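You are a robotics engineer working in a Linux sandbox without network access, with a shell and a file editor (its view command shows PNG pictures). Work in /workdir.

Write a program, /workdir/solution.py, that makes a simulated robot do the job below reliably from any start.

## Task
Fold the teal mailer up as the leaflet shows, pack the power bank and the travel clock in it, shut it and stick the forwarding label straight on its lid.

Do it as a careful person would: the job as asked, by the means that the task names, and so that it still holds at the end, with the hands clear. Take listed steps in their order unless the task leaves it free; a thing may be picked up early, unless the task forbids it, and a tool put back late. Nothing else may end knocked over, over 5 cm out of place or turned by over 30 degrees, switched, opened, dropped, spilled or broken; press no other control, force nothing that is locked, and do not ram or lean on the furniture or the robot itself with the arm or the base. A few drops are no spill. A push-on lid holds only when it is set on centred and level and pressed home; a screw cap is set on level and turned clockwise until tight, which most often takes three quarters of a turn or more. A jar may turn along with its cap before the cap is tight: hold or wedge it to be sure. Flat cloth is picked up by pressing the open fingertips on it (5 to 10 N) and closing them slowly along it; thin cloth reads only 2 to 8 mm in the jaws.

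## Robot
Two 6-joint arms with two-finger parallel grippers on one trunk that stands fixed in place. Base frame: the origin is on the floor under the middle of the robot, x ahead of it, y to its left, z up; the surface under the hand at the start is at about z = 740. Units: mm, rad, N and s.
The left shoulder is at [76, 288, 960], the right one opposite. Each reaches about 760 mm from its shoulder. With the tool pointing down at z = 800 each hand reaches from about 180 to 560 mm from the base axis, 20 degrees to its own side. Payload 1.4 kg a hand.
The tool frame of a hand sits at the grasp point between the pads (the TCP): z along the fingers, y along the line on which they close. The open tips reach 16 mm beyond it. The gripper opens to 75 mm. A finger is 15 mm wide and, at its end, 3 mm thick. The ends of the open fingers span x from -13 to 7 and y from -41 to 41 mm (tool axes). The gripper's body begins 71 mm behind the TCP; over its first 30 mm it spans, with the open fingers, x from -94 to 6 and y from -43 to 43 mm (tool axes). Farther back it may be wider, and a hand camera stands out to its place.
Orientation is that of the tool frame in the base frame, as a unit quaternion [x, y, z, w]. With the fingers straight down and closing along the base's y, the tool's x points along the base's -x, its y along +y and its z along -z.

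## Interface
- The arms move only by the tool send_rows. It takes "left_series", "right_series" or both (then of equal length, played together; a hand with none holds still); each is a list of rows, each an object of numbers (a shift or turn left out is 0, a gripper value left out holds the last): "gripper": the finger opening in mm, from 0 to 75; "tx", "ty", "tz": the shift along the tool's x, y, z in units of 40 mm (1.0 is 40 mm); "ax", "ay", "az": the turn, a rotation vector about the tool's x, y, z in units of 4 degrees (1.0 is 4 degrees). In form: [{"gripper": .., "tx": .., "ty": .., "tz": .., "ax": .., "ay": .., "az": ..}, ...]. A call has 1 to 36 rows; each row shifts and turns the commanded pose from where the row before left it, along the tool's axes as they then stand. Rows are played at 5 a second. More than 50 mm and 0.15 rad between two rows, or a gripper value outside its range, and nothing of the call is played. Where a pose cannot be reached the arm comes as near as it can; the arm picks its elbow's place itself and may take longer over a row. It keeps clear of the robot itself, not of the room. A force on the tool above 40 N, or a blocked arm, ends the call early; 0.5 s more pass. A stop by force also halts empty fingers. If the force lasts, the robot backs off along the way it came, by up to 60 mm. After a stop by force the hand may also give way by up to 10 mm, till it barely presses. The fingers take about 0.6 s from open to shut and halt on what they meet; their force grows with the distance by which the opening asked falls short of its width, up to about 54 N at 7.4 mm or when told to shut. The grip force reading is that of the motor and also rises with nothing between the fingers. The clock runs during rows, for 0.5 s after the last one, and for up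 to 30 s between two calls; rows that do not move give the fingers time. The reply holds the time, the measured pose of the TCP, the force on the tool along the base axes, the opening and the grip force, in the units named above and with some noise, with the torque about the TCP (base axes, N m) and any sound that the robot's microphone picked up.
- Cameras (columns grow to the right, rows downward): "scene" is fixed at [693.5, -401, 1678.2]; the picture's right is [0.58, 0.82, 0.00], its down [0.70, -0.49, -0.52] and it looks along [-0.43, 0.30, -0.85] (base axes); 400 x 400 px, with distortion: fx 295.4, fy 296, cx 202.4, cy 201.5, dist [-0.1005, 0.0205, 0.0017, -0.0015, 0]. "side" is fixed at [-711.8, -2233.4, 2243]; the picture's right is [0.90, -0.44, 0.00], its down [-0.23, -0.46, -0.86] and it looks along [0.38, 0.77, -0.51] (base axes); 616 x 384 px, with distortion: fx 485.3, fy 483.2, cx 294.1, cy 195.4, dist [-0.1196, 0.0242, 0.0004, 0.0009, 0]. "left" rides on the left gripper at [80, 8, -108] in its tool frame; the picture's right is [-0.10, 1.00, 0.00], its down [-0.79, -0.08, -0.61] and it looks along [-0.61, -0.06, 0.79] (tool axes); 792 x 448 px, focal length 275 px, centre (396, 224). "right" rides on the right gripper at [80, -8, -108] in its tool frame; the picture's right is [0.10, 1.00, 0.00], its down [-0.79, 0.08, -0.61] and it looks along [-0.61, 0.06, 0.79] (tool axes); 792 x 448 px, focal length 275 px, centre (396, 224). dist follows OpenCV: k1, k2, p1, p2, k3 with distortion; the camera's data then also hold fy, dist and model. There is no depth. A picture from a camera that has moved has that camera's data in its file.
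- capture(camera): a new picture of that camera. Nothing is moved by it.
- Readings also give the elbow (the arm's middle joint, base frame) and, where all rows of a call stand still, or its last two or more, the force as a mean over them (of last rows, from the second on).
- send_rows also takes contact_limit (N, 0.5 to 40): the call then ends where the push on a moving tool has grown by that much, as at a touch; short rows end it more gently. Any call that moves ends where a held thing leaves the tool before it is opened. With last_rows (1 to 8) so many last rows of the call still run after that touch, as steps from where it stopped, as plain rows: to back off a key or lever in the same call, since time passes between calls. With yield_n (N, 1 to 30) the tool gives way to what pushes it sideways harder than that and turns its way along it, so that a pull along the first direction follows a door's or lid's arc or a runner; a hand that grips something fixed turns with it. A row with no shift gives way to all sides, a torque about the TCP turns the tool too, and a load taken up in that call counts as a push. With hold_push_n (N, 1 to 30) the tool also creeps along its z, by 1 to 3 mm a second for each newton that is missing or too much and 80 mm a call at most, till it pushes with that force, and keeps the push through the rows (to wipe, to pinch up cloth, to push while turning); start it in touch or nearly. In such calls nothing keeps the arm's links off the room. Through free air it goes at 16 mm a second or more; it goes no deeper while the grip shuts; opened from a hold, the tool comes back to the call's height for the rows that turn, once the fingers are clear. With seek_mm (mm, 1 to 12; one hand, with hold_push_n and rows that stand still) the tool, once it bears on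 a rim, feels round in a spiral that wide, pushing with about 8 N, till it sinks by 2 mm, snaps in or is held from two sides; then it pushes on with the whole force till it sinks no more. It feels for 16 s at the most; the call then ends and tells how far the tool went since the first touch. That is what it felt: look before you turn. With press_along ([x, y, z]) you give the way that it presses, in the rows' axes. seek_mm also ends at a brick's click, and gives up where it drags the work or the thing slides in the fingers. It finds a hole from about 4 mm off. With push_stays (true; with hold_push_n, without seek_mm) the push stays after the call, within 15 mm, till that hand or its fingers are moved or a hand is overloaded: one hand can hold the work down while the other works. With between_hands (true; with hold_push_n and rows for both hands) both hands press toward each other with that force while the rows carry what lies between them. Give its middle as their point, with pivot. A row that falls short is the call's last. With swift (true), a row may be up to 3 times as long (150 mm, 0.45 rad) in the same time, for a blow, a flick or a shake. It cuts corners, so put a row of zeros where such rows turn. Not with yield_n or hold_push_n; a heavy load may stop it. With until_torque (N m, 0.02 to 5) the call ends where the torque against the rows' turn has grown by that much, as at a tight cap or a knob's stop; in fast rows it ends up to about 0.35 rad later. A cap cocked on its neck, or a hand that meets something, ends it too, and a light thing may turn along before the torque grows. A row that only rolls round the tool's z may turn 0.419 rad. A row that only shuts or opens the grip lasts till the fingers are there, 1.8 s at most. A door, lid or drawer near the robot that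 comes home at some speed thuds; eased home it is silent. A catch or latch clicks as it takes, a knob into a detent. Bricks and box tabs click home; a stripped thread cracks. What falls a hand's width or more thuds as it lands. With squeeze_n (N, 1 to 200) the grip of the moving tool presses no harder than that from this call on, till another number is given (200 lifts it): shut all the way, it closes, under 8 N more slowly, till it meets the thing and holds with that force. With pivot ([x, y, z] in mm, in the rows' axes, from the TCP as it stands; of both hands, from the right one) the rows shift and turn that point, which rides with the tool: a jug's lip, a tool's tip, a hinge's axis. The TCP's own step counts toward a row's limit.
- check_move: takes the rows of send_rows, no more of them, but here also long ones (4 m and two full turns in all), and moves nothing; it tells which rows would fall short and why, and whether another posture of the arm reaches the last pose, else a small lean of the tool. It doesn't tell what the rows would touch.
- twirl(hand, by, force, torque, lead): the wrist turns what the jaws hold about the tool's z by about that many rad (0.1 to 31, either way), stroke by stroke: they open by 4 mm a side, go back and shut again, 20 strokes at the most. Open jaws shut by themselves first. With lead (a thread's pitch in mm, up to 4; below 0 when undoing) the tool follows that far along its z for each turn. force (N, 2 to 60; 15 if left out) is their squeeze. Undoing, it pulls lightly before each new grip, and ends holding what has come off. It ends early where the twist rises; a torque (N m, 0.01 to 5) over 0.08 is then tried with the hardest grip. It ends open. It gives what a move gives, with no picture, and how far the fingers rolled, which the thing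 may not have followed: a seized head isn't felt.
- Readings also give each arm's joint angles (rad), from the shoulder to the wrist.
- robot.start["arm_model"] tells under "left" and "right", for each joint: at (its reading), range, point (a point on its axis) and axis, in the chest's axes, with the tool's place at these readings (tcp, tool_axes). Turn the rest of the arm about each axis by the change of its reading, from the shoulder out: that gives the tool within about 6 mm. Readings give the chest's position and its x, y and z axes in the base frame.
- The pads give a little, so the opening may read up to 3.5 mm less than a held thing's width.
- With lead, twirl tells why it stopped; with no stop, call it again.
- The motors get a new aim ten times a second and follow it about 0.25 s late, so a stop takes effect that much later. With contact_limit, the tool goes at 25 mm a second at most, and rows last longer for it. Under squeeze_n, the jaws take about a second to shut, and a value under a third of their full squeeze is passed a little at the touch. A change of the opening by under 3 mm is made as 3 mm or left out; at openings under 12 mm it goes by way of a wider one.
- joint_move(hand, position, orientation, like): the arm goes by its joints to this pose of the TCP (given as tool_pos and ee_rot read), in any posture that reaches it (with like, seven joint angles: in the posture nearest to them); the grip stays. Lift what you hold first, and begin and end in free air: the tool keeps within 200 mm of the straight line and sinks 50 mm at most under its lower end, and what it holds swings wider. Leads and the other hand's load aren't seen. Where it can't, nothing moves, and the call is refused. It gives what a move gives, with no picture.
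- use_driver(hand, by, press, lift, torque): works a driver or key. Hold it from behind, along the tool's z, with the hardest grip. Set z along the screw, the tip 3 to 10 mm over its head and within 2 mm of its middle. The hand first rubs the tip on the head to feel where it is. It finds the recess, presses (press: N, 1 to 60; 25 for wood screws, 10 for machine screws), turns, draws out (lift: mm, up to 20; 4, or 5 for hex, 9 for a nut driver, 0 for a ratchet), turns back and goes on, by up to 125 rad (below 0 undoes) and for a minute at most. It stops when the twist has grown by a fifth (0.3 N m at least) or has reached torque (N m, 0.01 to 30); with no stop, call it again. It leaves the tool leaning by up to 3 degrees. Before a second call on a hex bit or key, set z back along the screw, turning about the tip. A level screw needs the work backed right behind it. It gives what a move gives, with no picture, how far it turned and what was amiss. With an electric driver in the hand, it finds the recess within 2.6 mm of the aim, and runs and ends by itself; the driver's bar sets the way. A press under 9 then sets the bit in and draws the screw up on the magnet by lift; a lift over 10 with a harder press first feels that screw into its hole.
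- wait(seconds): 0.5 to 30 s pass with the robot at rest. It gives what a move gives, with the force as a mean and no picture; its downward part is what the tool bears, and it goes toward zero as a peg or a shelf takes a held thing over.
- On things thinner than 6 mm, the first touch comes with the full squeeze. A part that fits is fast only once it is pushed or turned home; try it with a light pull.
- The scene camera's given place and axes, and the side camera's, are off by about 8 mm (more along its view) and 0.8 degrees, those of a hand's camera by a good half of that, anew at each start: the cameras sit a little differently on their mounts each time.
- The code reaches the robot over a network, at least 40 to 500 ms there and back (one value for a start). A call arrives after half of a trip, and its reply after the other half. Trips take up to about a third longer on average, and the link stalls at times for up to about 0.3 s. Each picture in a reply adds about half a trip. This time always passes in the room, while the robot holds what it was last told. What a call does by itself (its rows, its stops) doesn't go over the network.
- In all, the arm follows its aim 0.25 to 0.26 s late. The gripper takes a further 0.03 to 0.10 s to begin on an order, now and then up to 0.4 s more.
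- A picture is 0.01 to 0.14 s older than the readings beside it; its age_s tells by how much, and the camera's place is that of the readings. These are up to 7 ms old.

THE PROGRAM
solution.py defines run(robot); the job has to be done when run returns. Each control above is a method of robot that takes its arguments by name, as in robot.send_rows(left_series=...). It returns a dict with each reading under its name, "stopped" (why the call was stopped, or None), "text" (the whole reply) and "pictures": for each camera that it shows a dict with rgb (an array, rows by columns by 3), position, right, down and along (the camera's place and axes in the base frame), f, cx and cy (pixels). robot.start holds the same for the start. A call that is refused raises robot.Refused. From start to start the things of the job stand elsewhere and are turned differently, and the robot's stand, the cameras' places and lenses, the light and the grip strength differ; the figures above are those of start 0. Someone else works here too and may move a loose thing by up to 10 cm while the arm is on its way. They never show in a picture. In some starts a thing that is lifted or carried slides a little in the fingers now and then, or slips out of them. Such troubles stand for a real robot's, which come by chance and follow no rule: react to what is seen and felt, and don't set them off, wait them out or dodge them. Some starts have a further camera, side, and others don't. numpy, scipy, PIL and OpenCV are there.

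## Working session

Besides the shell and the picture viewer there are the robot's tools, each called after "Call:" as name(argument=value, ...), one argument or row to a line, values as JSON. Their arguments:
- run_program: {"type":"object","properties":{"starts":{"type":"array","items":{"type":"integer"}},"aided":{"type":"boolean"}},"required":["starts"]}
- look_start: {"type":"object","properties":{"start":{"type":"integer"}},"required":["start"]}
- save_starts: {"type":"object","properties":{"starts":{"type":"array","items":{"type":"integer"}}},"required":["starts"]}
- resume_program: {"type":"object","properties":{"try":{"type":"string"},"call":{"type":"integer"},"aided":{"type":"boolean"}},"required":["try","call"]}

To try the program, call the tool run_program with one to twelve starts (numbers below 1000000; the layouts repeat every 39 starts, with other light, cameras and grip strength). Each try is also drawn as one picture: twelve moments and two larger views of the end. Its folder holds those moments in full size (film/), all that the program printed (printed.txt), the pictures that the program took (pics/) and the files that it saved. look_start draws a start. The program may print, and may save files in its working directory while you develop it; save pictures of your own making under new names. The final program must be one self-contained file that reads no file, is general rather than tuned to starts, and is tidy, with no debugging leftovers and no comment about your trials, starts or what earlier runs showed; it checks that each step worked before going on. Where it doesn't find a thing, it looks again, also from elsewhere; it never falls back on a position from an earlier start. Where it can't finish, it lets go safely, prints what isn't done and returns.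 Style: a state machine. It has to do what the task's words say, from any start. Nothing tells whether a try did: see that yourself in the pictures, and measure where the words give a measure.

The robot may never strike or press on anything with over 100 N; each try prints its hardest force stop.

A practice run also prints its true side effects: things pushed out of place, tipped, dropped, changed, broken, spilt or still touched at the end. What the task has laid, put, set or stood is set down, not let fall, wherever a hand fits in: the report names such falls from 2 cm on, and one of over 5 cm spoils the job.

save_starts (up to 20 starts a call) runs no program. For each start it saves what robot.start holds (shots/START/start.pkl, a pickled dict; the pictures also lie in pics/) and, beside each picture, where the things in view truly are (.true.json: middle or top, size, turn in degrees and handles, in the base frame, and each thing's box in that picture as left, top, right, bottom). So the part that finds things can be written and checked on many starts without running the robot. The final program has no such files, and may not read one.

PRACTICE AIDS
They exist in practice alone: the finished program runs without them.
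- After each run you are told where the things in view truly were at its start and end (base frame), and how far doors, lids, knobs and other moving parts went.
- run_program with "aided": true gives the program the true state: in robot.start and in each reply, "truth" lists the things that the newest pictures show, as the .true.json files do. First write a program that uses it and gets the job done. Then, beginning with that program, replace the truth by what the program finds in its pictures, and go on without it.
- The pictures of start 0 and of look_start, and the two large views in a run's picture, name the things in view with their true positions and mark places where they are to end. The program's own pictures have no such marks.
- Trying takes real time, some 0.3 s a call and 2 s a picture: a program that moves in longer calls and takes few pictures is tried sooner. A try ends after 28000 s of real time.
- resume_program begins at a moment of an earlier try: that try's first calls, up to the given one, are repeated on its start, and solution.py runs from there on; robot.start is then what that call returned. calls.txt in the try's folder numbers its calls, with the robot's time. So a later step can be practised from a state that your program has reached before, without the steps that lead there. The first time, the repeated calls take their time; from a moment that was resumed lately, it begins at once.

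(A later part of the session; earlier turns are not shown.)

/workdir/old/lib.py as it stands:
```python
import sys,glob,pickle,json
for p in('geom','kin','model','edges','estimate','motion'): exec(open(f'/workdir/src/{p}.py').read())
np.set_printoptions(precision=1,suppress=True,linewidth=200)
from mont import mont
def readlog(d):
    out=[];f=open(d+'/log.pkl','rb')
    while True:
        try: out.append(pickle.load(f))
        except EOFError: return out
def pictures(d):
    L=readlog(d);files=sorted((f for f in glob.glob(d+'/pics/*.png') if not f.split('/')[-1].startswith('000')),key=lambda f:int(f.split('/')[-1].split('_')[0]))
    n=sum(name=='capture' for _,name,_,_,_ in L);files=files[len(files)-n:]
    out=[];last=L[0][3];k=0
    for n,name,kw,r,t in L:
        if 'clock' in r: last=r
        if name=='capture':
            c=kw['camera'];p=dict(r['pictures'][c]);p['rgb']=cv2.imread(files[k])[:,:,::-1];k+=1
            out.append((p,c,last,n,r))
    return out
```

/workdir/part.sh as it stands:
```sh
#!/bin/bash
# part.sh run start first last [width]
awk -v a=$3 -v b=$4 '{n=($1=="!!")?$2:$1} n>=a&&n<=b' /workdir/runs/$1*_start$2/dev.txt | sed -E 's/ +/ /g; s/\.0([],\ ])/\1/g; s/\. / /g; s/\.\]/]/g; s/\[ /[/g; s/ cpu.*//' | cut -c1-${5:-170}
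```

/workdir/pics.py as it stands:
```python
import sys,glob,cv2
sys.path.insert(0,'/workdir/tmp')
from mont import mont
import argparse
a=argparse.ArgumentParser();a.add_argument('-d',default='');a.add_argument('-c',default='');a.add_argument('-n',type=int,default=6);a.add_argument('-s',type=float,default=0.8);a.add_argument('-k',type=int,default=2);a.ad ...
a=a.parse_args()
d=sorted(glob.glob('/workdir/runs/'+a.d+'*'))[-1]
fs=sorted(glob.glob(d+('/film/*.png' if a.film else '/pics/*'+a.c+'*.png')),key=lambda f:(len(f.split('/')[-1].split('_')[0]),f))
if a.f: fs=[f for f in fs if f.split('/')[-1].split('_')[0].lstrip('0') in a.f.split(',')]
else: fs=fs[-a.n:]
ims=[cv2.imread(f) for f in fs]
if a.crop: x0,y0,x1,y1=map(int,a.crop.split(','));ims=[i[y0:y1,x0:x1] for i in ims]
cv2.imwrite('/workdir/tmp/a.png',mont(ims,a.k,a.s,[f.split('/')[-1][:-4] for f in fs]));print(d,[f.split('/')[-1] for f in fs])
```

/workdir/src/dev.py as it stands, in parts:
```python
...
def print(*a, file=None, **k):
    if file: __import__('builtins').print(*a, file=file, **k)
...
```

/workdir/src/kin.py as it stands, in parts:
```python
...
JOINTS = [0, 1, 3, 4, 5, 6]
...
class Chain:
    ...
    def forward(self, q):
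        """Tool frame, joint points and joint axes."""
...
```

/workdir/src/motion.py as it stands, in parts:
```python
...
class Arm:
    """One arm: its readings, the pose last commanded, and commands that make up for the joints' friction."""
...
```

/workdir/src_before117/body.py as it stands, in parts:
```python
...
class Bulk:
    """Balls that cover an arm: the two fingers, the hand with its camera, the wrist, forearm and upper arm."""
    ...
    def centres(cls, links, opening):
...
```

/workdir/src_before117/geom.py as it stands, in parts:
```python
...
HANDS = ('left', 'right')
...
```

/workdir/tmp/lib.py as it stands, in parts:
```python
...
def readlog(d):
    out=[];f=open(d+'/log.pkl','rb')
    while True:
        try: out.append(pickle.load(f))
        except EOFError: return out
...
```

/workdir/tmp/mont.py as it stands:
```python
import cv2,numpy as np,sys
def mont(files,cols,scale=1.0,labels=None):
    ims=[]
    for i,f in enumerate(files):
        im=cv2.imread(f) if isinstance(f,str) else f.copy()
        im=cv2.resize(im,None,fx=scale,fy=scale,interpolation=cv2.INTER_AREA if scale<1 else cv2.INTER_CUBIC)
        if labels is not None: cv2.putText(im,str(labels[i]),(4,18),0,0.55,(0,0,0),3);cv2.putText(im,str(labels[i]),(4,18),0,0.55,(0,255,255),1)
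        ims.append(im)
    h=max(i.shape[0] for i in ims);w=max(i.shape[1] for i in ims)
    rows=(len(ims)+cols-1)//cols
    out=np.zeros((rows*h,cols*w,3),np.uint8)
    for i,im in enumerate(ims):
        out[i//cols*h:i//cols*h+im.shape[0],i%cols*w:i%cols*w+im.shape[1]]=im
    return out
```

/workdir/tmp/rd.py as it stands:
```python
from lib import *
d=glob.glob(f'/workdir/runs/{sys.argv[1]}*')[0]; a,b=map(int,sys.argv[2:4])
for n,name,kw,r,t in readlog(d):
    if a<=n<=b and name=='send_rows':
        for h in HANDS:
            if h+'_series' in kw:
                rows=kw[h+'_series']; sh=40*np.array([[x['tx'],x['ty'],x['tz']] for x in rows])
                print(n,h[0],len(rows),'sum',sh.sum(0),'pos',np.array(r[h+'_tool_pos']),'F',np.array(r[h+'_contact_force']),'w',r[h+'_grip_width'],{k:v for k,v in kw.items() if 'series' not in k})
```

```bash
cd /workdir; ./part.sh 121 90 0 175 200 | tail -50; cat src/strokes.py | sed -n 1,140p; python3 pics.py -d 121_start90 --film
```

```text
33 == RAISE_EAR
33 grasp r facing=1 lean=25 tilt=0 skew=0 along=0 m=17
35 spot travel clock [530.9 -246.1] 82 [550, -218, 749] 86.0
40 spot travel clock [531.3 -246.6] 82 [550, -218, 749] 86.0
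44 stroke r skew=0 facing=1 lean=25 tilt=0 along=0 m=20
48 drag [279.9 -40.2 -101.4] [400 -75 -119]
51 look l 243 0.94 [281 -39.6 -101.3] d[-7 -15 -3]
55 look l 257 0.94 [327.8 -77.9 -107.5] d[-8 -18 -3]
55 drag [327.8 -77.9 -107.5] [400 -75 -119]
58 look l 265 0.97 [326.9 -77.3 -107.7] d[-9 -17 -4]
62 look l 271 0.97 [376.8 -75.1 -115 ] d[-7 -21 -3]
63 stroke l side=1 lean=10 along=78 m=12
65 look l 273 0.97 [372.8 -73.7 -114.8] d[-11 -20 -3]
73 look l 268 0.97 [374.6 -73.6 -114.7] d[-9 -20 -3] feL=17(14)
73 == RAISE_EAR
73 drag [374.6 -73.6 -114.7] [400 -75 -119]
76 look l 282 0.98 [375.7 -74 -115.1] d[-8 -20 -3] feL=15
80 look l 288 0.97 [394.1 -75 -118 ] d[-8 -22 -4] feL=15
81 stroke l side=1 lean=20 along=78 m=12
83 look l 319 0.97 [390.7 -74 -117.9] d[-11 -21 -4] feL=17
93 look l 304 0.96 [390.5 -74.7 -117.4] d[-11 -20 -3] feL=23
93 == RAISE_EAR
93 == RAISE_FRONT
94 grasp r facing=1 lean=25 tilt=0 skew=0 along=0 m=19
96 spot power bank [399.5 -351.3] 74 [426, -331, 748] -103.0
99 spot power bank [401.3 -353 ] 73 [426, -331, 748] -103.0
103 stroke r skew=0 facing=1 lean=25 tilt=0 along=0 m=19
107 drag [390.5 -74.7 -117.4] [370 -145 -119]
110 look l 291 0.97 [392.1 -76.2 -117.7] d[-9 -21 -4] feL=22
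114 look l 298 0.96 [374.6 -136.9 -118.4] d[-11 -22 -3] feL=22
114 take r x=80 y=0 facing=150 lean=10 m=17
117 look r 207 0.97 [371.7 -136 -118.2] d[-14 -21 -3] feL=22
120 stroke l side=1 lean=40 along=98 slope=45 middle=0 last=0 m=10
122 look l 245 0.94 [370 -135.5 -118.3] d[-16 -21 -3] feL=21
134 look l 239 0.96 [370 -138.1 -119.1] d[-11 -21 -3] f=44 feL=17
134 == RAISE_FRONT
134 == FOLD_FRONT
134 drag [370 -138.1 -119.1] [430 -40 -131]
137 look l 301 0.95 [367.9 -138.6 -119.6] d[-13 -22 -4] f=44 feL=17
141 look l 307 0.95 [414.4 -67.8 -128.7] d[-8 -24 -4] f=42 feL=17
142 stroke r side=1 lean=30 along=-50 m=9
144 look r 135 0.96 [412.9 -67.8 -129 ] d[-9 -24 -4] f=42 feL=17
159 look r 125 0.96 [408.8 -67.5 -128.9] d[-11 -23 -4] f=90? feR=-20?(-29) feL=-20?(-28)
159 == FOLD_FRONT
161 look r 136 0.95 [408.5 -70.2 -128.8] d[-12 -26 -4] f=93 feR=-31 feL=-24(-28)
161 == FOLD_BACK
161 take l side=-1 lean=15 along=-40 m=12
164 look l 191 0.94 [409.9 -69.3 -128.5] d[-10 -25 -4] f=92 feR=-29 feL=-27
174 carry [408.5 -70.2 -128.8] [400 -95 -111] [399.7 -95.5 -111.1]
175 stroke r side=-1 lean=-26 along=100 slope=50 middle=0 last=-25 m=4


# ---------------------------------------------------------------- strokes
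#
# Most strokes are laid out in a crease's frame: x out along the unfolded panel, y along the crease, z the way
# it folds. The fingers close across the crease. 'side' is the end of the crease that the camera faces, 'lean'
# tilts the hand toward its camera, 'roll' tilts it the way the panel folds.

LYING = 25.0


def length_of(name):
    return {'outer': WALL, 'front': FRONT_END - FLOOR_Y, 'tuck': TUCK_END - TUCK_Y}.get(name.rstrip('RL'), 50.6)


def side_panels(end):
    return [name + end for name in ('outer', 'top', 'inner', 'front_ear', 'back_ear')]


def across(side, lean, roll):
    return rot_y(-roll) @ pointing(-UP, vectors(0, side, 0)) @ rot_y(-lean)


def fingertip(lean, offset=0.0):
    """The tool point that touches first when the hand leans; offset picks a finger."""
    return vectors(np.clip(0.4 * lean, -4, 4), offset, 16)


def pinch_stroke(name, push=12.0, gap=6.0):
    """One fingertip bears on the card behind a crease and slides up to it; the other rolls the flap up by its edge."""
    length, touches = length_of(name), (name, BLANK.names[BLANK.parent[BLANK.index[name]]])

    def build(shape, side, lean, along):
        crease, start = BLANK.crease(name, shape), shape[BLANK.index[name]]
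        caught = length * sin(start) + CARD / 2

        def leg(rolls, heights, opening, press=0.0, inward=0.0, free=0.0):
            rolls, span = np.asarray(rolls, float), np.maximum(opening, length - 2)
            angles = np.degrees(np.arcsin(np.minimum((span * sin(rolls) + caught * cos(rolls)) / length, 0.95)))
            inner = length * cos(angles) + caught * sin(rolls) - (span - free) * cos(rolls)
            poses = crease @ placed(across(side, lean, rolls), vectors(inner, along, heights), fingertip(lean, -side * span / 2))
            return Leg(poses, opening, BLANK.changed(shape, **{name: angles}), fingertip(lean, -side * 28), touches,
                       push * np.asarray(press), -UP - inward * crease[:3, 0])
        rolls = np.array([0, 3, 7, 11, 15, 19, 24, 30, 36, 42]) * (1 - start / 80)
        return 0.05 * np.abs(lean - 10), {
            'near': leg(-2.4, [55, 9], WIDE, free=gap),
            'press': leg(-2.4, [5, 1, -2, -2, 0, 0, 0], WIDE, [0, 0, 0, 0, 0.3, 0.65, 1], free=gap),
            'shut': leg([-2.4], 0, WIDE - gap - 3, 1, 0.15),
            'roll': leg(rolls, 0, np.maximum(63 - 3 * np.arange(10), 45), 1, 0.15),
            'open': leg([20, 13], 0, np.array([55, WIDE]), 0.7, free=np.array([0, gap])),
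            'leave': leg([13, 8], [25, 60], WIDE, free=gap)}
    return build


def press_stroke(touches, height=0.0, opening=0.0, push=8.0):
    """The fingertips press down on level card."""
    def build(shape, x, y, facing, lean):
        def leg(heights, press=0.0):
            poses = placed(rot_z(facing) @ across(1, lean, 0), vectors(x, y, height + heights), fingertip(lean))
            return Leg(poses, opening, shape, fingertip(lean), touches, press)
        return 0.04 * np.abs(lean - 10), {
            'near': leg(np.array([50, 10])),
            'press': leg(np.array([4, 1, -1, -1, 0, 0, 0, 0]), push * np.array([0, 0, 0, 0.15, 0.3, 0.55, 0.8, 1]))}
    return build


def held(name, lean, side, along, depth, angles):
    """The tool's frame, in a crease's frame, with a flap between its fingers."""
    reach = length_of(name) - depth
    return placed(across(side, lean, angles - 90), vectors(reach * cos(angles), along, reach * sin(angles)), fingertip(lean))


def bite_legs(name, shape, side, lean, along, slope, aloft=False):
    """The fingers come down a slope, one under a raised flap and one over it, and shut. Also gives their depth."""
    length, crease, start = length_of(name), BLANK.crease(name, shape), shape[BLANK.index[name]]
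    R, point = across(side, lean, slope - 90), fingertip(lean)
    depth = 22.0 if aloft else np.minimum(24, (length * sin(start) - 7.5) / sin(slope))
    opening = 54.0 if aloft else 36.0
    aside = opening / 2 - (27 if name == 'tuck' else 6 if aloft else np.clip((start - 10) / 4, 2, 16))
    u = length * cos(start) - depth * cos(slope) - aside * sin(slope)
    z = length * sin(start) - depth * sin(slope) + aside * cos(slope)
    way, depth = np.array([60, 34]), np.minimum(depth + 5 * (not aloft), 24)
    outside = (u + way * cos(slope), z + way * sin(slope)) if start > 30 or aloft else (u + 26, z + np.array([40, 0]))
    return depth, {
        'near': Leg(crease @ placed(R, vectors(outside[0], along, outside[1]), point), opening, shape),
        'in': Leg(crease @ placed(R, vectors(u, along, z), point), opening, shape, touches=(name,)),
        'shut': Leg(crease @ held(name, lean, side, along, depth, slope), 0.0, shape, touches=(name,))}


def wall_stroke(ear, end=156, rest=92, aloft=False, push=16):
    """A hand takes an ear by its faces, and by it folds the ear's wall right over and back upright."""
    wall = ear.split('_')[0]

    def build(shape, side, lean, along, slope, middle, last):
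        depth, legs = bite_legs(ear, shape, side, lean, along, slope, aloft)

        def leg(angles, opening=0.0, back=0.0, press=0.0):
            bends = middle + np.where(angles < 90, slope - middle, 1.1 * (middle - last)) * cos(angles)
            poses = BLANK.crease(ear, BLANK.changed(shape, **{wall: angles})) @ held(ear, lean, side, along, depth, bends)
            part = Leg(backed(poses, back), opening, BLANK.changed(shape, **{wall: angles, ear: bends}),
                       touches=(ear, 'wing' + ear[-1]), press=press)
            part.alone = True
            return part
        start = shape[BLANK.index[wall]]
        for part in legs.values():
            part.raised = 16.0 * (aloft and start < 30)
        legs.update(over=leg(np.linspace(start + 14, end - 12, 10), press=np.linspace(1, 4, 10)),
                    iron=leg(np.full(3, end), press=push * np.array([0.5, 0.8, 1])),
                    back=leg(np.linspace(end - 16, rest, 4), press=np.linspace(5, 1, 4)),
                    leave=leg(np.array([rest, rest]), 36.0, [15, 50]))
        return 0.08 * np.abs(slope - 35) + 0.05 * np.abs(last), legs
    return build


def flap_stroke(name, end=154, push=16):
    """A hand takes a raised flap by its faces, folds it right over and brings it back upright."""
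    def build(shape, side, lean, along):
        start = shape[BLANK.index[name]]
        depth, legs = bite_legs(name, shape, side, lean, along, start)

        def leg(angles, opening=0.0, back=0.0, press=0.0):
            poses = BLANK.crease(name, shape) @ held(name, lean, side, along, depth, angles)
            return Leg(backed(poses, back), opening,
                       BLANK.changed(shape, **{name: angles}), touches=(name,), press=press)
        legs.update(over=leg(np.linspace(start + 24, end - 10, 6), press=np.linspace(1, 4, 6)),
                    iron=leg(np.full(3, end), press=push * np.array([0.5, 0.8, 1])),
                    back=leg(np.linspace(end - 16, 92, 4), press=np.linspace(5, 1, 4)),
                    leave=leg(np.array([90, 90]), 36.0, [15, 50]))
        return 0.05 * np.abs(lean), legs
    return build


def clamp_stroke(name, push, upright=None):
    """A hand takes a standing wall, or a rolled side, by its faces, and bears down on it."""
    layers, touches = (3.4, side_panels(name[-1])) if name.startswith('outer') else (0.0, (name,))

    def build(shape, side, lean, along):
        crease, start = BLANK.crease(name, shape) @ frame(None, (-layers, 0, 0)), shape[BLANK.index[name]]

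        def leg(angle, back, opening, press=0.0):
/workdir/runs/121_start90 ['06_354s.png', '07_444s.png', '08_596s.png', '09_746s.png', '10_792s.png', '11_873s.png']
```

View /workdir/tmp/a.png

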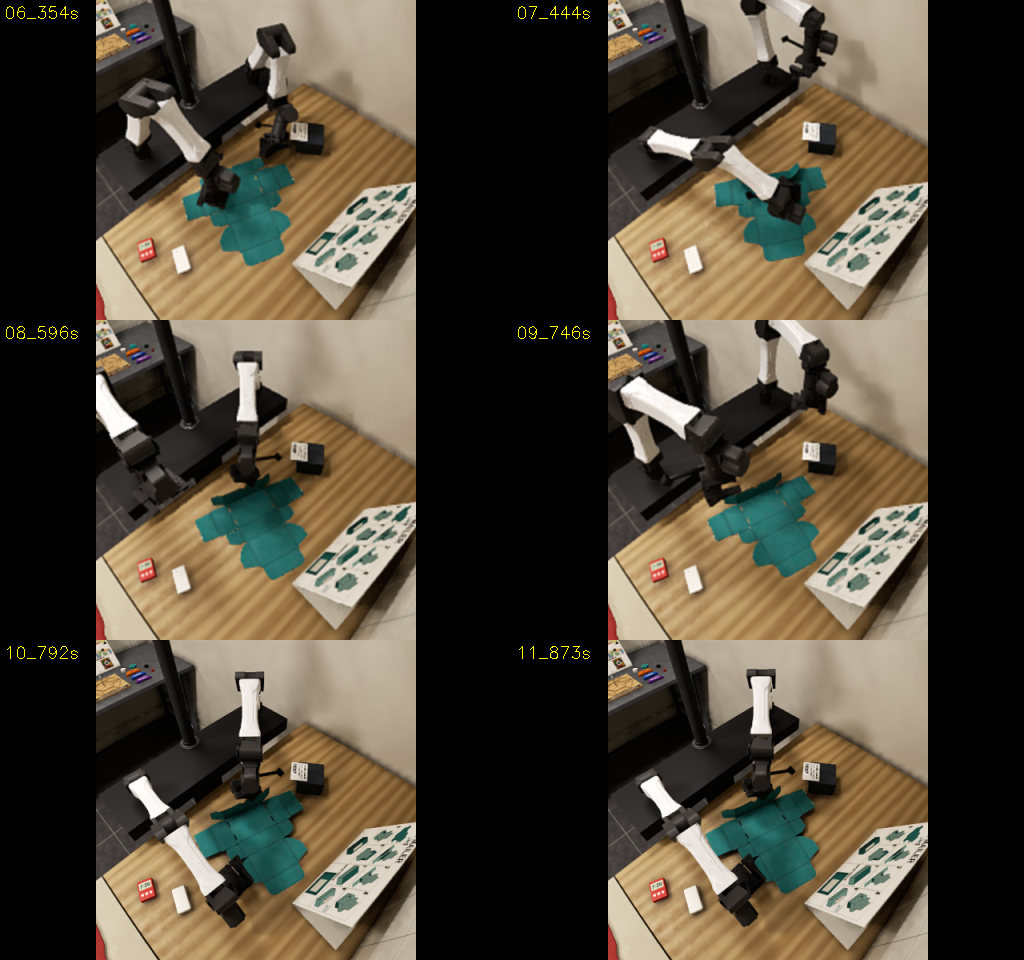

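```bash
cd /workdir; python3 tmp/rd.py 121_start90 176 183 2>&1 | cut -c1-220; python3 tmp/rd.py 121_start90 218 224 2>&1| cut -c1-220;  python3 tmp/rd.py 121_start90 256 262 2>&1| cut -c1-220; ./part.sh 121 90 190 332 170 | grep -v "^ *!!" | grep -E "stroke|carry|XX|take"; cat src/body.py; sed -n 75,146p src/kin.py
```

```text
176 l 7 sum [-17.6  18.3 -64.6] pos [371.8  -6.1 823.7] F [ 1.1 -0.3 -2.3] w 2.6 {}
177 l 3 sum [-3.8 -0.7 -1.7] pos [370.4  -7.5 826.1] F [ 0.  1. -3.] w 2.6 {}
178 l 3 sum [ 1.6  8.3 -0.5] pos [372.6  -6.5 826.6] F [-0.8 -0.5 -2.5] w 2.6 {}
179 l 3 sum [-5.1 -1.3  1. ] pos [373.  -10.2 827.2] F [ 2.1 -1.8 -2. ] w 2.6 {}
180 r 24 sum [-224.3   -2.9  141.7] pos [ 457.4 -255.5  811.5] F [-7.3  2.6  0.7] w 53.6 {}
182 r 4 sum [-21.6  -2.9  29.3] pos [ 566.9 -264.4  792.2] F [-14.2   9.3  -3.5] w 53.6 {}
218 l 3 sum [-2.1  1.2 -3.9] pos [371.8  -7.6 825.3] F [-0.7 -0.3 -3.5] w 2.4 {}
219 l 3 sum [-4.1  4.3 -1.1] pos [371.7  -9.7 829.8] F [ 2.4  0.6 -3.3] w 2.4 {}
220 l 3 sum [13.1 -4.7 23.1] pos [374.3  -9.3 824.4] F [-4.7  4.3 -0.6] w 2.4 {}
221 r 24 sum [-217.7   -4.5  141.5] pos [ 453.6 -259.5  813.8] F [-7.4  2.4  1.1] w 53.6 {}
223 r 5 sum [-17.5  -2.4  31.7] pos [ 553.6 -264.   788. ] F [-29.4   8.3   5.5] w 53.4 {}
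256 l 3 sum [-2.5  1.8 -4.6] pos [370.7  -3.9 825.8] F [-0.4 -0.6 -3.2] w 2.4 {}
257 l 3 sum [-0.8 -6.8  7.8] pos [368.4  -5.4 825.5] F [ 4.6 -4.5 -1.9] w 2.4 {}
258 l 3 sum [14.   0.1 14.6] pos [369.8  -3.  822.9] F [-3.6  3.4 -0.2] w 2.4 {}
259 r 24 sum [-218.4   -3.9  141.3] pos [ 457.2 -259.5  813.2] F [-7.3  2.9  1.7] w 53.6 {}
261 r 5 sum [-14.8  -1.9  37.7] pos [ 490.  -245.6  769.2] F [-21.1   1.3  10.8] w 53.6 {}
204 take l side=-1 lean=15 along=-40 m=40
216 stroke r side=-1 lean=-26 along=100 slope=50 middle=0 last=-25 m=3
223 XX a move ended early: stopped in row 5 (right hand): the force on the tool passed its limit at 66 N (the readings are from after the stop); the commanded pose is now
229 XX a move ended early: stopped in row 33 (right hand): the arm was blocked; the commanded pose is now the measured one recover:2852 let_go:2845 stand_back:1998 go_hom
241 take l side=-1 lean=15 along=-40 m=40
254 stroke r side=-1 lean=-26 along=100 slope=50 middle=0 last=-25 m=2
261 XX something is in the way of the right hand fold_back:2483 bite:2437 approach:2142 arrive:2103 settle:1167
277 take l side=-1 lean=15 along=-40 m=39
290 stroke r side=-1 lean=-26 along=100 slope=50 middle=0 last=-25 m=2
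297 XX something is in the way of the right hand fold_back:2483 bite:2437 approach:2142 arrive:2103 settle:1167
313 take l side=-1 lean=15 along=-40 m=40
326 stroke r side=-1 lean=-26 along=100 slope=50 middle=0 last=-25 m=3
331 XX something is in the way of the right hand fold_back:2483 bite:2437 approach:2142 arrive:2103 settle:1167


# ---------------------------------------------------------------- the arms' bulk, as balls

class Bulk:
    """Balls that cover an arm: the two fingers, the hand with its camera, the wrist, forearm and upper arm."""
    FINGER = np.array([(-2, 1.5, 13, 3), (3, 1.5, 13, 3), (-8, 3, 4, 4.5), (2, 3, 4, 4.5), (-17, 4, -7, 6), (-7, 4, -7, 6),
                       (3, 4, -7, 6), (-28, 6, -21, 8), (-13, 6, -21, 8), (3, 6, -21, 8), (-42, 8, -37, 10),
                       (-20, 8, -37, 10), (3, 9, -37, 11), (-80, 10, -55, 12), (-58, 10, -52, 13), (-36, 10, -54, 13),
                       (-15, 10, -54, 13), (4, 10, -54, 13)])
    PALM = np.array([(x, y, -77, 17) for x in (-82, -55, -30, -6) for y in (-30, 0, 30)]
                    + [(-44, 0, z, 31) for z in (-105, -130, -155, -180)] + [(-83, 0, -98, 16)]
                    + [(x, 0, -123, 6) for x in (-5, 8, 21, 34, 47, 60)] + [(83, 0, -120, 21)])
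    HAND = np.r_[FINGER, FINGER * (1, -1, 1, 1), PALM]
    FINGERS = 2 * len(FINGER)
    SPREAD = np.r_[np.repeat([0.5, -0.5], len(FINGER)), np.zeros(len(PALM))][:, None] * Y
    RADII = np.r_[HAND[:, 3], 36, 38, 32, 38, 38, np.full(7, 36), np.full(5, 48)]
    LOWER = len(RADII) - 12
    AT_WORK = np.r_[np.maximum(0, 16 + 0.17 * (HAND[:, 2] - 16)), np.zeros(len(RADII) - len(HAND))]
    CARE = 1 + AT_WORK / 9
    LARGE = np.flatnonzero(RADII >= 6)

    @classmethod
    def centres(cls, links, opening):
        T, points, axes = links
        local = cls.HAND[:, :3] + np.asarray(opening, float)[..., None, None] * cls.SPREAD
        shoulder, elbow, knuckle, motor = (points[..., [i], :] for i in (1, 2, 3, 4))
        wrist, hinge = apply(T, WRIST)[..., None, :], axes[..., [3], :]
        crook = elbow + 60 * unit(cross(hinge, elbow - knuckle) + 0.245 * (knuckle - elbow))
        return np.concatenate([
            local @ np.swapaxes(T[..., :3, :3], -1, -2) + T[..., None, :3, 3],
            wrist + np.c_[[45, 72]] * unit(motor - wrist), (knuckle + motor) / 2, knuckle + np.c_[[15, -15]] * hinge,
            crook + np.c_[np.linspace(0, 0.86, 7)] * (knuckle - crook),
            shoulder + np.c_[np.linspace(0.2, 1, 5)] * (elbow - shoulder)], -2)

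    @classmethod
    def between(cls, a, b):
        """The gap from each ball of an arm (.., ball, 3) to another arm in any of its poses."""
        b = b[..., cls.LARGE, :].reshape(-1, 3)
        squared = (a ** 2).sum(-1)[..., None] + (b ** 2).sum(-1) - 2 * a @ b.T
        radii = np.resize(cls.RADII[cls.LARGE], len(b))
        return (np.sqrt(np.maximum(squared, 0)) - radii).min(-1) - cls.RADII


class Block:
    """A thing in the way, as a box with a frame and half sizes."""

    def __init__(self, pose, half):
        self.pose, self.half = pose, np.array(half, float)

    def gaps(self, points):
        return np.linalg.norm(np.maximum(np.abs(apply(inverse(self.pose), points)) - self.half, 0), axis=-1)


STAND = Block(frame(None, (0, 0, 805)), (156, 417, 45))
    """
    SIZE = 30
    MEAN = np.r_[0, 0, -2, 0, -0.5, 0, np.zeros(6), 0, 0.03, 0.21, 0.46, 0.45, 0,
                 -0.17, -0.06, -0.02, 0, -0.08, -0.02, np.zeros(6)]
    SPREAD = np.r_[3, 3, 5, 0.6, 0.6, 0.3, 2.5, 1.5, 1.5, 3, 2, 2, 0.01, 0.05, 0.1, 0.25, 0.25, 0.01,
                   np.full(6, 0.06), 4, 4, 9, 0.5, 0.5, 0.5]
    USUAL_LOAD = np.array([0, 8, 5, 0, 0, 0])
    MASSES = np.triu(np.tile([1.3, 1.0, 0.45, 0.4, 0.7], (6, 1)), -1)
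    STIFFNESS = np.array([55, 70, 70, 22, 12, 12.0])
    SHUNNED = np.array([0, 0, 0, 0, 6, 0])

    def __init__(self, chain):
        self.chain = chain
        self.mount = camera_mount(chain.side)
        self.terms = self.MEAN.copy()

    def load(self, q):
        """Gravity's torque on each joint beyond the usual (N m), from rough link masses."""
        T, points, axes = self.chain.forward(q)
        hand = apply(T, (-40, 0, -100))[..., None, :]
        centres = np.concatenate([(points[..., 1:5, :] + points[..., 2:6, :]) / 2, hand], -2)
        lever = self.MASSES @ centres - self.MASSES.sum(1)[:, None] * points
        return 0.00981 * cross(lever, axes)[..., 2] - self.USUAL_LOAD

    def friction(self, q):
        """How far each joint must be urged before it moves."""
        return np.radians((0.33, 0.15, 0.15, 0.45, 0.62, 0.5) + (0, 0.115, 0.11, 0.2, 0, 0) * np.abs(self.load(q) + self.USUAL_LOAD))

    def base(self, terms):
        return placed(rot_exp(np.radians(terms[3:6])), self.chain.points[0] + terms[:3], self.chain.points[0])

    def bend(self, terms, load, lean):
        return np.radians(terms[6:12] + terms[12:18] * load + terms[18:24] * lean)

    def links(self, q, lean=0.0):
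        """The true tool frame, joint points and joint axes."""
        base = self.base(self.terms)
        T, points, axes = self.chain.forward(q + self.bend(self.terms, self.load(q), lean))
        return base @ T, apply(base, points), axes @ base[:3, :3].T

    def true_mount(self, terms):
        return self.mount @ frame(rot_exp(np.radians(terms[27:30])), terms[24:27])

    def camera(self, terms, q, load, lean):
        """The camera's frame, and its shift and turn (base axes) per unit of each term."""
        base = self.base(terms)
        T, points, axes = self.chain.forward(q + self.bend(terms, load, lean))
        C = base @ T @ self.true_mount(terms)
        points, axes = apply(base, points), axes @ base[:3, :3].T

        def turns(about, through):
            return np.radians(np.r_[cross(about, C[:3, 3] - through).T, about.T])
        joints = turns(axes, points)
        return C, np.c_[np.eye(6, 3), turns(np.eye(3), points[0]), joints, joints * load, joints * lean,
                        np.r_[C[:3, :3], np.zeros((3, 3))], turns(C[:3, :3].T, C[:3, 3])]

    def solve(self, goal, exact=True):
        """Motor angles that bring the tool truly to these frames, and the margin to the arm's limits (degrees)."""
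        goal = inverse(self.base(self.terms)) @ goal
        links, stretch = self.chain.guess(goal)
        q = links - self.bend(self.terms, 0.0, 0.0)
        if exact:
            q = self.chain.refine(goal, links) - self.bend(self.terms, self.load(q), 0.0)
        return q, np.minimum(self.spare(q), (stretch - 8) / 2)

    def spare(self, q):
        return (np.degrees(np.minimum(q - self.chain.limits[:, 0], self.chain.limits[:, 1] - q)) - self.SHUNNED).min(-1)

    def strain(self, q, force, point):
        """How far the soft joints must be urged beyond their angles to bear with a force at a tool point."""
        T, points, axes = self.chain.forward(q)
        return rotate(cross(axes, apply(T, point)[..., None, :] - points), force) / 1000 / self.STIFFNESS
```

```bash
cd /workdir; cat tmp/lib.py | head -40; cat tmp/rd.py; sed -n 1,72p src/kin.py
```

```text
import sys,glob,pickle,json,os
PARTS=open('/workdir/PARTS').read().split()
for p in PARTS: exec(compile(open(f'/workdir/src/{p}.py').read(),p+'.py','exec'))
np.set_printoptions(precision=1,suppress=True,linewidth=200)
from mont import mont
def readlog(d):
    out=[];f=open(d+'/log.pkl','rb')
    while True:
        try: out.append(pickle.load(f))
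        except EOFError: return out
def pictures(d):
    L=readlog(d);files=sorted((f for f in glob.glob(d+'/pics/*.png') if not f.split('/')[-1].startswith('000')),key=lambda f:int(f.split('/')[-1].split('_')[0]))
    n=sum(name=='capture' for _,name,_,_,_ in L);files=files[len(files)-n:]
    out=[];last=L[0][3];k=0
    for n,name,kw,r,t in L:
        if 'clock' in r: last=r
        if name=='capture':
            c=kw['camera'];p=dict(r['pictures'][c]);p['rgb']=cv2.imread(files[k])[:,:,::-1];k+=1
            out.append((p,c,last,n,r))
    return out
from lib import *
d=glob.glob(f'/workdir/runs/{sys.argv[1]}*')[0]; a,b=map(int,sys.argv[2:4])
for n,name,kw,r,t in readlog(d):
    if a<=n<=b and name=='send_rows':
        for h in HANDS:
            if h+'_series' in kw:
                rows=kw[h+'_series']; sh=40*np.array([[x['tx'],x['ty'],x['tz']] for x in rows])
                print(n,h[0],len(rows),'sum',sh.sum(0),'pos',np.array(r[h+'_tool_pos']),'F',np.array(r[h+'_contact_force']),'w',r[h+'_grip_width'],{k:v for k,v in kw.items() if 'series' not in k})


# ---------------------------------------------------------------- arm kinematics

JOINTS = [0, 1, 3, 4, 5, 6]
DOWN = np.diag([-1.0, 1.0, -1.0])
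WRIST = np.array([-43.9, 0.0, -166.0])


class Chain:
    """The nominal chain of one arm, as the motors' readings describe it."""
    SHOULDER, UPPER, FOREARM, CROOK, KNUCKLE = 20.0, 264.0, 244.9, 60.0, 74.1

    def __init__(self, model, chest, side):
        self.side = side
        self.at = np.array(model['at'])[JOINTS]
        self.limits = np.array(model['range'])[JOINTS]
        self.points = apply(chest, np.array(model['point'])[JOINTS])
        self.axes = unit(np.array(model['axis'])[JOINTS] @ chest[:3, :3].T)
        self.tool = chest @ frame(orthonormal(np.array(model['tool_axes']).T), model['tcp'])
        self.foot = np.r_[self.points[0, :2], self.points[1, 2]]

    def forward(self, q):
        """Tool frame, joint points and joint axes."""
        turns = turn(self.axes, np.degrees(q - self.at))
        R, t = np.eye(3), np.zeros(3)
        points, axes = np.empty((2,) + q.shape + (3,))
        for i in range(6):
            points[..., i, :], axes[..., i, :] = R @ self.points[i] + t, R @ self.axes[i]
            R = R @ turns[..., i, :, :]
            t = points[..., i, :] - R @ self.points[i]
        return frame(R, t) @ self.tool, points, axes

    def guess(self, goal):
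        """Joint angles for tool frames in closed form, and how far the arm could still stretch (mm)."""
        x, z = goal[..., :3, 0], goal[..., :3, 2]
        wrist = apply(goal, WRIST) - self.foot
        swing = heading(wrist)
        radial, lateral = vectors(cos(swing), sin(swing), 0), vectors(-sin(swing), cos(swing), 0)
        pitch = np.arctan2((z * radial).sum(-1), z[..., 2]) % (2 * np.pi)
        tilt = np.arcsin(np.clip((z * lateral).sum(-1), -1, 1))
        out = (wrist * radial).sum(-1) - self.SHOULDER - self.KNUCKLE * np.sin(pitch)
        up = wrist[..., 2] - self.KNUCKLE * np.cos(pitch)
        span, lower = np.hypot(out, up), np.hypot(self.FOREARM, self.CROOK)
        elbow = np.arccos(np.clip((span ** 2 - self.UPPER ** 2 - lower ** 2) / (2 * self.UPPER * lower), -1, 1))
        shoulder = np.arctan2(out, up) - np.arctan2(lower * np.sin(elbow), self.UPPER + lower * np.cos(elbow))
        elbow = elbow + np.arctan2(self.CROOK, self.FOREARM)
        unrolled = np.cos(pitch)[..., None] * radial - np.sin(pitch)[..., None] * UP
        roll = np.arctan2((cross(unrolled, x) * z).sum(-1), (unrolled * x).sum(-1))
        q = [-self.side * np.radians(swing), shoulder, elbow, pitch - shoulder - elbow,
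             np.pi / 2 + self.side * tilt, -self.side * roll]
        return np.stack(q, -1), self.UPPER + lower - span

    def refine(self, goal, q):
        """Joint angles for tool frames, from angles that are nearly right."""
        for _ in range(3):
            T, points, axes = self.forward(q)
            twist = cross(np.swapaxes(T[..., :3, :3], -1, -2), np.swapaxes(goal[..., :3, :3], -1, -2)).sum(-2) / 2
            error = np.concatenate([goal[..., :3, 3] - T[..., :3, 3], 200 * twist], -1)
            J = np.concatenate([cross(axes, T[..., None, :3, 3] - points), 200 * axes], -1)
            q = q + np.linalg.solve(J @ np.swapaxes(J, -1, -2) + 20 * np.eye(6), J @ error[..., None])[..., 0]
        return q


def camera_mount(side):
    """The hand camera's nominal frame in the tool frame; side is +1 for the left hand."""
    axes = [[-0.0975 * side, 0.9952, 0], [-0.7867, -0.077 * side, -0.6125], [-0.6095, -0.06 * side, 0.7905]]
    return frame(orthonormal(np.array(axes).T), [80, 7.9 * side, -107.8])


class ArmModel:
    """Where the tool and its camera truly are, given the motors' angles and the arm's error terms.
```

```bash
cd /workdir/tmp; cat > j1.py <<'E'
from lib import *
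d=glob.glob(f'/workdir/runs/{sys.argv[1]}*')[0]; a,b=map(int,sys.argv[2:4]); h=sys.argv[4]
L=readlog(d)
print(np.degrees(np.array(L[0][3]['arm_model'][h]['range'])[JOINTS]).T)
for n,name,kw,r,t in L:
    if a<=n<=b and 'clock' in r and name!='capture':
        print(n,name,f"{r['clock']:.1f}",np.degrees(np.array(r[h+'_joint angles'])[JOINTS]),np.array(r[h+'_tool_pos']),r[h+'_contact_force'],len(kw.get(h+'_series',[])), (r.get('stopped') or '')[:60])
E
python3 j1.py 121_start90 179 188 right; python3 j1.py 121_start90 220 224 right; python3 j1.py 121_start90 258 262 right; python3 j1.py 121_start90 294 298 right; python3 - <<'E'
from lib import *
L=readlog('/workdir/runs/121_start90')
for n,name,kw,r,t in L:
    if n in (182,261): print(kw, r['text'])
E
```

```text
[[-148.  -88.    2.  -88.    2. -118.]
 [ 173.  118.  175.   88.  178.  118.]]
179 send_rows 512.7 [ -5.9 -10.3 117.3  69.   88.6  -7.2] [ 256.3 -321.7  962.9] [2.8, 0.1, 0.3] 0 
180 send_rows 518.6 [-8.7 66.7 55.5 79.5 48.9 -8.7] [ 457.4 -255.5  811.5] [-7.3, 2.6, 0.7] 24 
182 send_rows 521.2 [-8.8 83.  21.4 74.2 49.   6.7] [ 566.9 -264.4  792.2] [-14.2, 9.3, -3.5] 4 stopped in row 4 (right hand): the force on the tool passed 
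184 send_rows 523.7 [-8.6 78.4 38.2 75.5 48.  -2.3] [ 512.  -256.6  772.3] [7.7, -3.7, 0.1] 0 
185 send_rows 526.4 [-8.5 78.3 38.2 75.5 48.  -2.3] [ 511.8 -256.3  772.3] [6.9, -3.2, -1.4] 0 
186 send_rows 528.2 [-7.9 77.7 38.3 75.6 46.9 -2.3] [ 513.1 -249.7  779.3] [8.9, -1.6, 1.4] 3 
187 send_rows 530.6 [ -7.7  71.9  45.8  78.3  48.7 -12.2] [ 487.7 -254.   795.7] [4.5, -0.3, -3.8] 7 
188 joint_move 531.9 [ -7.6  71.9  46.2  77.7  48.6 -12.2] [ 488.  -253.1  794.1] [1.4, 0.2, -1.4] 0 
[[-148.  -88.    2.  -88.    2. -118.]
 [ 173.  118.  175.   88.  178.  118.]]
220 send_rows 605.2 [ -6.3 -10.4 117.   69.2  88.7  -7.9] [ 257.  -324.1  964.2] [3.0, 0.3, 1.9] 0 
221 send_rows 611.1 [-9.3 65.9 56.7 79.7 49.1 -9.1] [ 453.6 -259.5  813.8] [-7.4, 2.4, 1.1] 24 
223 send_rows 613.9 [-8.8 81.3 26.  74.5 49.   3.2] [ 553.6 -264.   788. ] [-29.4, 8.3, 5.5] 5 stopped in row 5 (right hand): the force on the tool passed 
[[-148.  -88.    2.  -88.    2. -118.]
 [ 173.  118.  175.   88.  178.  118.]]
258 send_rows 699.2 [ -6.2 -10.6 117.2  68.9  88.8  -7.4] [ 257.4 -323.7  964. ] [2.6, 0.9, 1.8] 0 
259 send_rows 705.0 [-9.2 66.3 55.7 79.6 49.1 -9. ] [ 457.2 -259.5  813.2] [-7.3, 2.9, 1.7] 24 
261 send_rows 707.9 [-7.3 77.  43.2 76.5 47.8 -5.1] [ 490.  -245.6  769.2] [-21.1, 1.3, 10.8] 5 
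[[-148.  -88.    2.  -88.    2. -118.]
 [ 173.  118.  175.   88.  178.  118.]]
294 send_rows 783.1 [ -6.1 -10.7 117.4  68.8  88.8  -7.5] [ 257.2 -323.3  963.7] [2.3, -0.2, 0.7] 0 
295 send_rows 788.9 [-8.5 65.4 57.9 79.5 48.7 -8.9] [ 450.1 -252.5  814.8] [-7.0, 2.0, 1.8] 24 
297 send_rows 791.9 [-6.2 75.3 48.  77.6 47.  -7.5] [ 470.4 -234.7  771.6] [-8.9, 2.5, 0.5] 5 
{'right_series': [{'tx': -0.23614366908333792, 'ty': 0.008871025588508986, 'tz': 0.4436608176495838, 'ax': 0.017652257031630595, 'ay': 0.5887275846782325, 'az': 0.4890929670093402}, {'tx': -0.3046320077873347, 'ty': -0.08195471414207418, 'tz': 0.28849144725261056, 'ax': -0.16101434644810486, 'ay': 0.2538024386284535, 'az': 0.22053876949302909}, {'tx': 0.0, 'ty': 0.0, 'tz': 0.0, 'ax': 0.0, 'ay': 0.0, 'az': 0.0}, {'tx': 0.0, 'ty': 0.0, 'tz': 0.0, 'ax': 0.0, 'ay': 0.0, 'az': 0.0}]} clock: 521.2
left_tool_pos: [374.3, -10.8, 828.2]
left_ee_rot: [0.798, 0.593, -0.084, 0.064]
left_contact_force: [-0.3, -0.6, -0.3]
left_mean force: [1.17, -0.54, -2.35]
left_torque: [0.11, 0.03, -0.07]
left_grip_width: 2.6
left_gripper_force: 53.7
left_joint angles: [0.796, 0.745, 0.0, 1.391, 0.902, 1.388, -1.058]
left_elbow: [199.0, 158.2, 1154.1]
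right_tool_pos: [566.9, -264.4, 792.2]
right_ee_rot: [0.122, 0.929, 0.35, 0.018]
right_contact_force: [-14.2, 9.3, -3.5]
right_mean force: [-19.53, 1.23, 9.18]
right_torque: [-1.23, -4.92, -0.86]
right_grip_width: 53.6
right_gripper_force: 0.1
right_joint angles: [-0.154, 1.449, 0.0, 0.374, 1.295, 0.855, 0.117]
right_elbow: [338.9, -343.1, 991.8]
right joints allow a turn about the tool's z of: [2.094, -2.094]
chest position: [-1.1, 0.0, 960.0]
chest axes: [[1.0, 0.0, 0.0012], [0.0, 1.0, -0.0001], [-0.0012, 0.0001, 1.0]]
stops so far: 1, the hardest at 73 N
stopped in row 4 (right hand): the force on the tool passed its limit at 73 N (the readings are from after the stop); the commanded pose is now the measured one
{'right_series': [{'tx': -0.16220733343892704, 'ty': 0.024345634303334408, 'tz': 0.4099926159759292, 'ax': 0.09002901810668829, 'ay': 0.4156916900508009, 'az': 0.23202353499738393}, {'tx': -0.10026430873261631, 'ty': -0.03558583924523617, 'tz': 0.2683901656726988, 'ax': -0.1754396272831234, 'ay': 0.3897340373394367, 'az': 0.2812467208941343}, {'tx': -0.1063962343635815, 'ty': -0.03704276076151132, 'tz': 0.2647187508603054, 'ax': -0.17486290839086605, 'ay': 0.3887742328880208, 'az': 0.2804480575111389}, {'tx': 0.0, 'ty': 0.0, 'tz': 0.0, 'ax': 0.0, 'ay': 0.0, 'az': 0.0}, {'tx': 0.0, 'ty': 0.0, 'tz': 0.0, 'ax': 0.0, 'ay': 0.0, 'az': 0.0}]} clock: 707.9
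left_tool_pos: [370.8, -2.5, 822.3]
left_ee_rot: [0.794, 0.599, -0.085, 0.05]
left_contact_force: [-2.7, 3.0, -0.6]
left_mean force: [-3.32, 2.83, 0.27]
left_torque: [-0.11, -0.02, -0.05]
left_grip_width: 2.4
left_gripper_force: 54.1
left_joint angles: [0.789, 0.747, 0.0, 1.412, 0.906, 1.388, -1.054]
left_elbow: [199.9, 159.0, 1154.1]
right_tool_pos: [490.0, -245.6, 769.2]
right_ee_rot: [0.071, 0.922, 0.369, -0.096]
right_contact_force: [-21.1, 1.3, 10.8]
right_mean force: [-23.23, 3.15, 7.2]
right_torque: [-0.5, -1.32, 0.11]
right_grip_width: 53.6
right_gripper_force: 0.0
right_joint angles: [-0.127, 1.344, 0.0, 0.754, 1.335, 0.834, -0.089]
right_elbow: [335.2, -335.0, 1019.0]
right joints allow a turn about the tool's z of: [2.269, -1.92]
chest position: [-0.2, -0.1, 960.2]
chest axes: [[1.0, 0.0, 0.0002], [0.0, 1.0, 0.0], [-0.0002, 0.0, 1.0]]
stops so far: 3, the hardest at 73 N
```

```bash
cd /workdir; ls runs/121_start90 runs/121_start90/film; python3 - <<'E'
import cv2,glob
a=cv2.imread('/workdir/runs/121_start90/film/10_792s.png'); print(a.shape)
cv2.imwrite('/workdir/tmp/a.png',cv2.resize(a,None,fx=2.2,fy=2.2,interpolation=cv2.INTER_CUBIC))
E
grep -E "^(181|222|260|296|330) " runs/121_start90/dev.txt | cut -c1-250; sed -n 176,184p runs/121_start90/calls.txt | cut -c1-200
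```

```text
runs/121_start90:
calls.txt
ck_0.pkl
ck_134.pkl
ck_159.pkl
ck_161.pkl
ck_183.pkl
ck_189.pkl
ck_204.pkl
ck_224.pkl
ck_230.pkl
ck_241.pkl
ck_262.pkl
ck_277.pkl
ck_298.pkl
ck_313.pkl
ck_33.pkl
ck_332.pkl
ck_73.pkl
ck_93.pkl
dev.txt
film
film.png
log.pkl
pics
printed.txt
solution.py

runs/121_start90/film:
00_0s.png
01_39s.png
02_75s.png
03_125s.png
04_187s.png
05_242s.png
06_354s.png
07_444s.png
08_596s.png
09_746s.png
10_792s.png
11_873s.png
(400, 640, 3)
181   look r 237 0.93 [ 403.4  -97.7 -111. ] d[-10. -25.  -3.] TILT 6 t[26.4 -5.1 -0.6] f=83 feR=-29 feL=-27
222   look r 235 0.93 [ 401.4  -97.7 -111.1] d[-11. -24.  -3.] TILT 5 t[23.9 -5.2 -0.2] f=83 feR=-28 feL=-28
260   look r 243 0.96 [ 397.8  -93.2 -110.8] d[ -8. -24.  -3.] TILT 5 t[22.6 -5.1  0. ] f=84 feR=-29 feL=-28
296   look r 244 0.94 [ 392.3  -87.7 -110.2] d[ -8. -24.  -3.] TILT 5 t[21.8 -4.5  0.3] f=84 feR=-29 feL=-28
330   look r 234 0.92 [ 387.2  -85.8 -110. ] d[ -9. -23.  -3.] TILT 6 t[26.3 -5.1  0. ] f=83 feR=-28 feL=-28
176 507.7 s send_rows
177 509.4 s send_rows
178 511.1 s send_rows
179 512.7 s send_rows
180 518.6 s send_rows
181 519.1 s capture
182 521.2 s send_rows
183 521.7 s capture
184 523.7 s send_rows
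```

View /workdir/tmp/a.png

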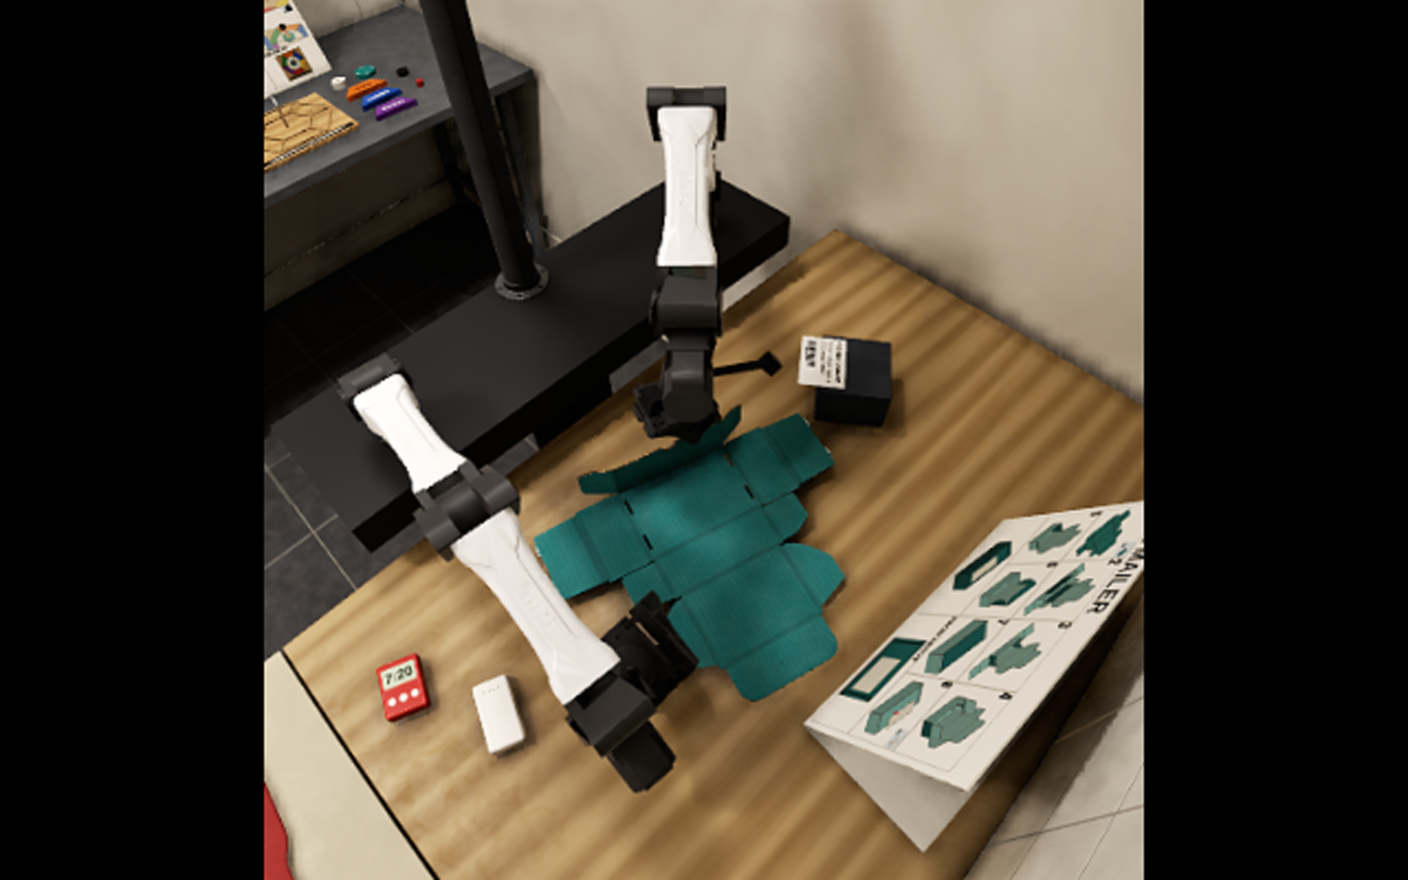

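```bash
cd /workdir/tmp; cat > selfgap.py <<'E'
from lib import *
n=len(Bulk.HAND)
def gap(arm,q):
    b=Bulk.centres(arm.chain.forward(q),40.)
    cam=b[...,n-7:n,:]; fore=b[...,n+2:n+12,:]
    d=np.linalg.norm(cam[...,:,None,:]-fore[...,None,:,:],axis=-1)-Bulk.RADII[n-7:n,None]-Bulk.RADII[n+2:n+12]
    return d[...,-1,:].min(-1)
for d in sorted(glob.glob('/workdir/runs/121_*'))+sorted(glob.glob('/workdir/runs/118_*')):
    L=readlog(d); st=L[0][3]
    try: arms={h:Arm(h,st) for h in HANDS}
    except Exception as e: print(d,e); continue
    out=[]
    for k,name,kw,r,t in L:
        if name=='send_rows':
            for h in HANDS:
                if h+'_series' in kw:
                    q=np.array(r[h+'_joint angles'])[JOINTS]
                    out.append((float(gap(arms[h],q)),k,h[0],np.degrees(q[3:]).round().tolist()))
    out.sort(); print(d[-12:],[(round(g),k,h,q) for g,k,h,q in out[:3]])
E
python3 selfgap.py
```

```text
/workdir/runs/121_start127 'rgb'
/workdir/runs/121_start40 'rgb'
/workdir/runs/121_start52 'rgb'
/workdir/runs/121_start54 'rgb'
/workdir/runs/121_start55 'rgb'
/workdir/runs/121_start58 'rgb'
/workdir/runs/121_start59 'rgb'
/workdir/runs/121_start80 'rgb'
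/workdir/runs/121_start83 'rgb'
/workdir/runs/121_start85 'rgb'
/workdir/runs/121_start87 'rgb'
/workdir/runs/121_start90 'rgb'
/workdir/runs/118_start42 'rgb'
/workdir/runs/118_start47 'rgb'
/workdir/runs/118_start50 'rgb'
/workdir/runs/118_start53 'rgb'
/workdir/runs/118_start57 'rgb'
/workdir/runs/118_start64 'rgb'
/workdir/runs/118_start69 'rgb'
/workdir/runs/118_start72 'rgb'
/workdir/runs/118_start80 'rgb'
/workdir/runs/118_start83 'rgb'
/workdir/runs/118_start85 'rgb'
/workdir/runs/118_start88 'rgb'
```

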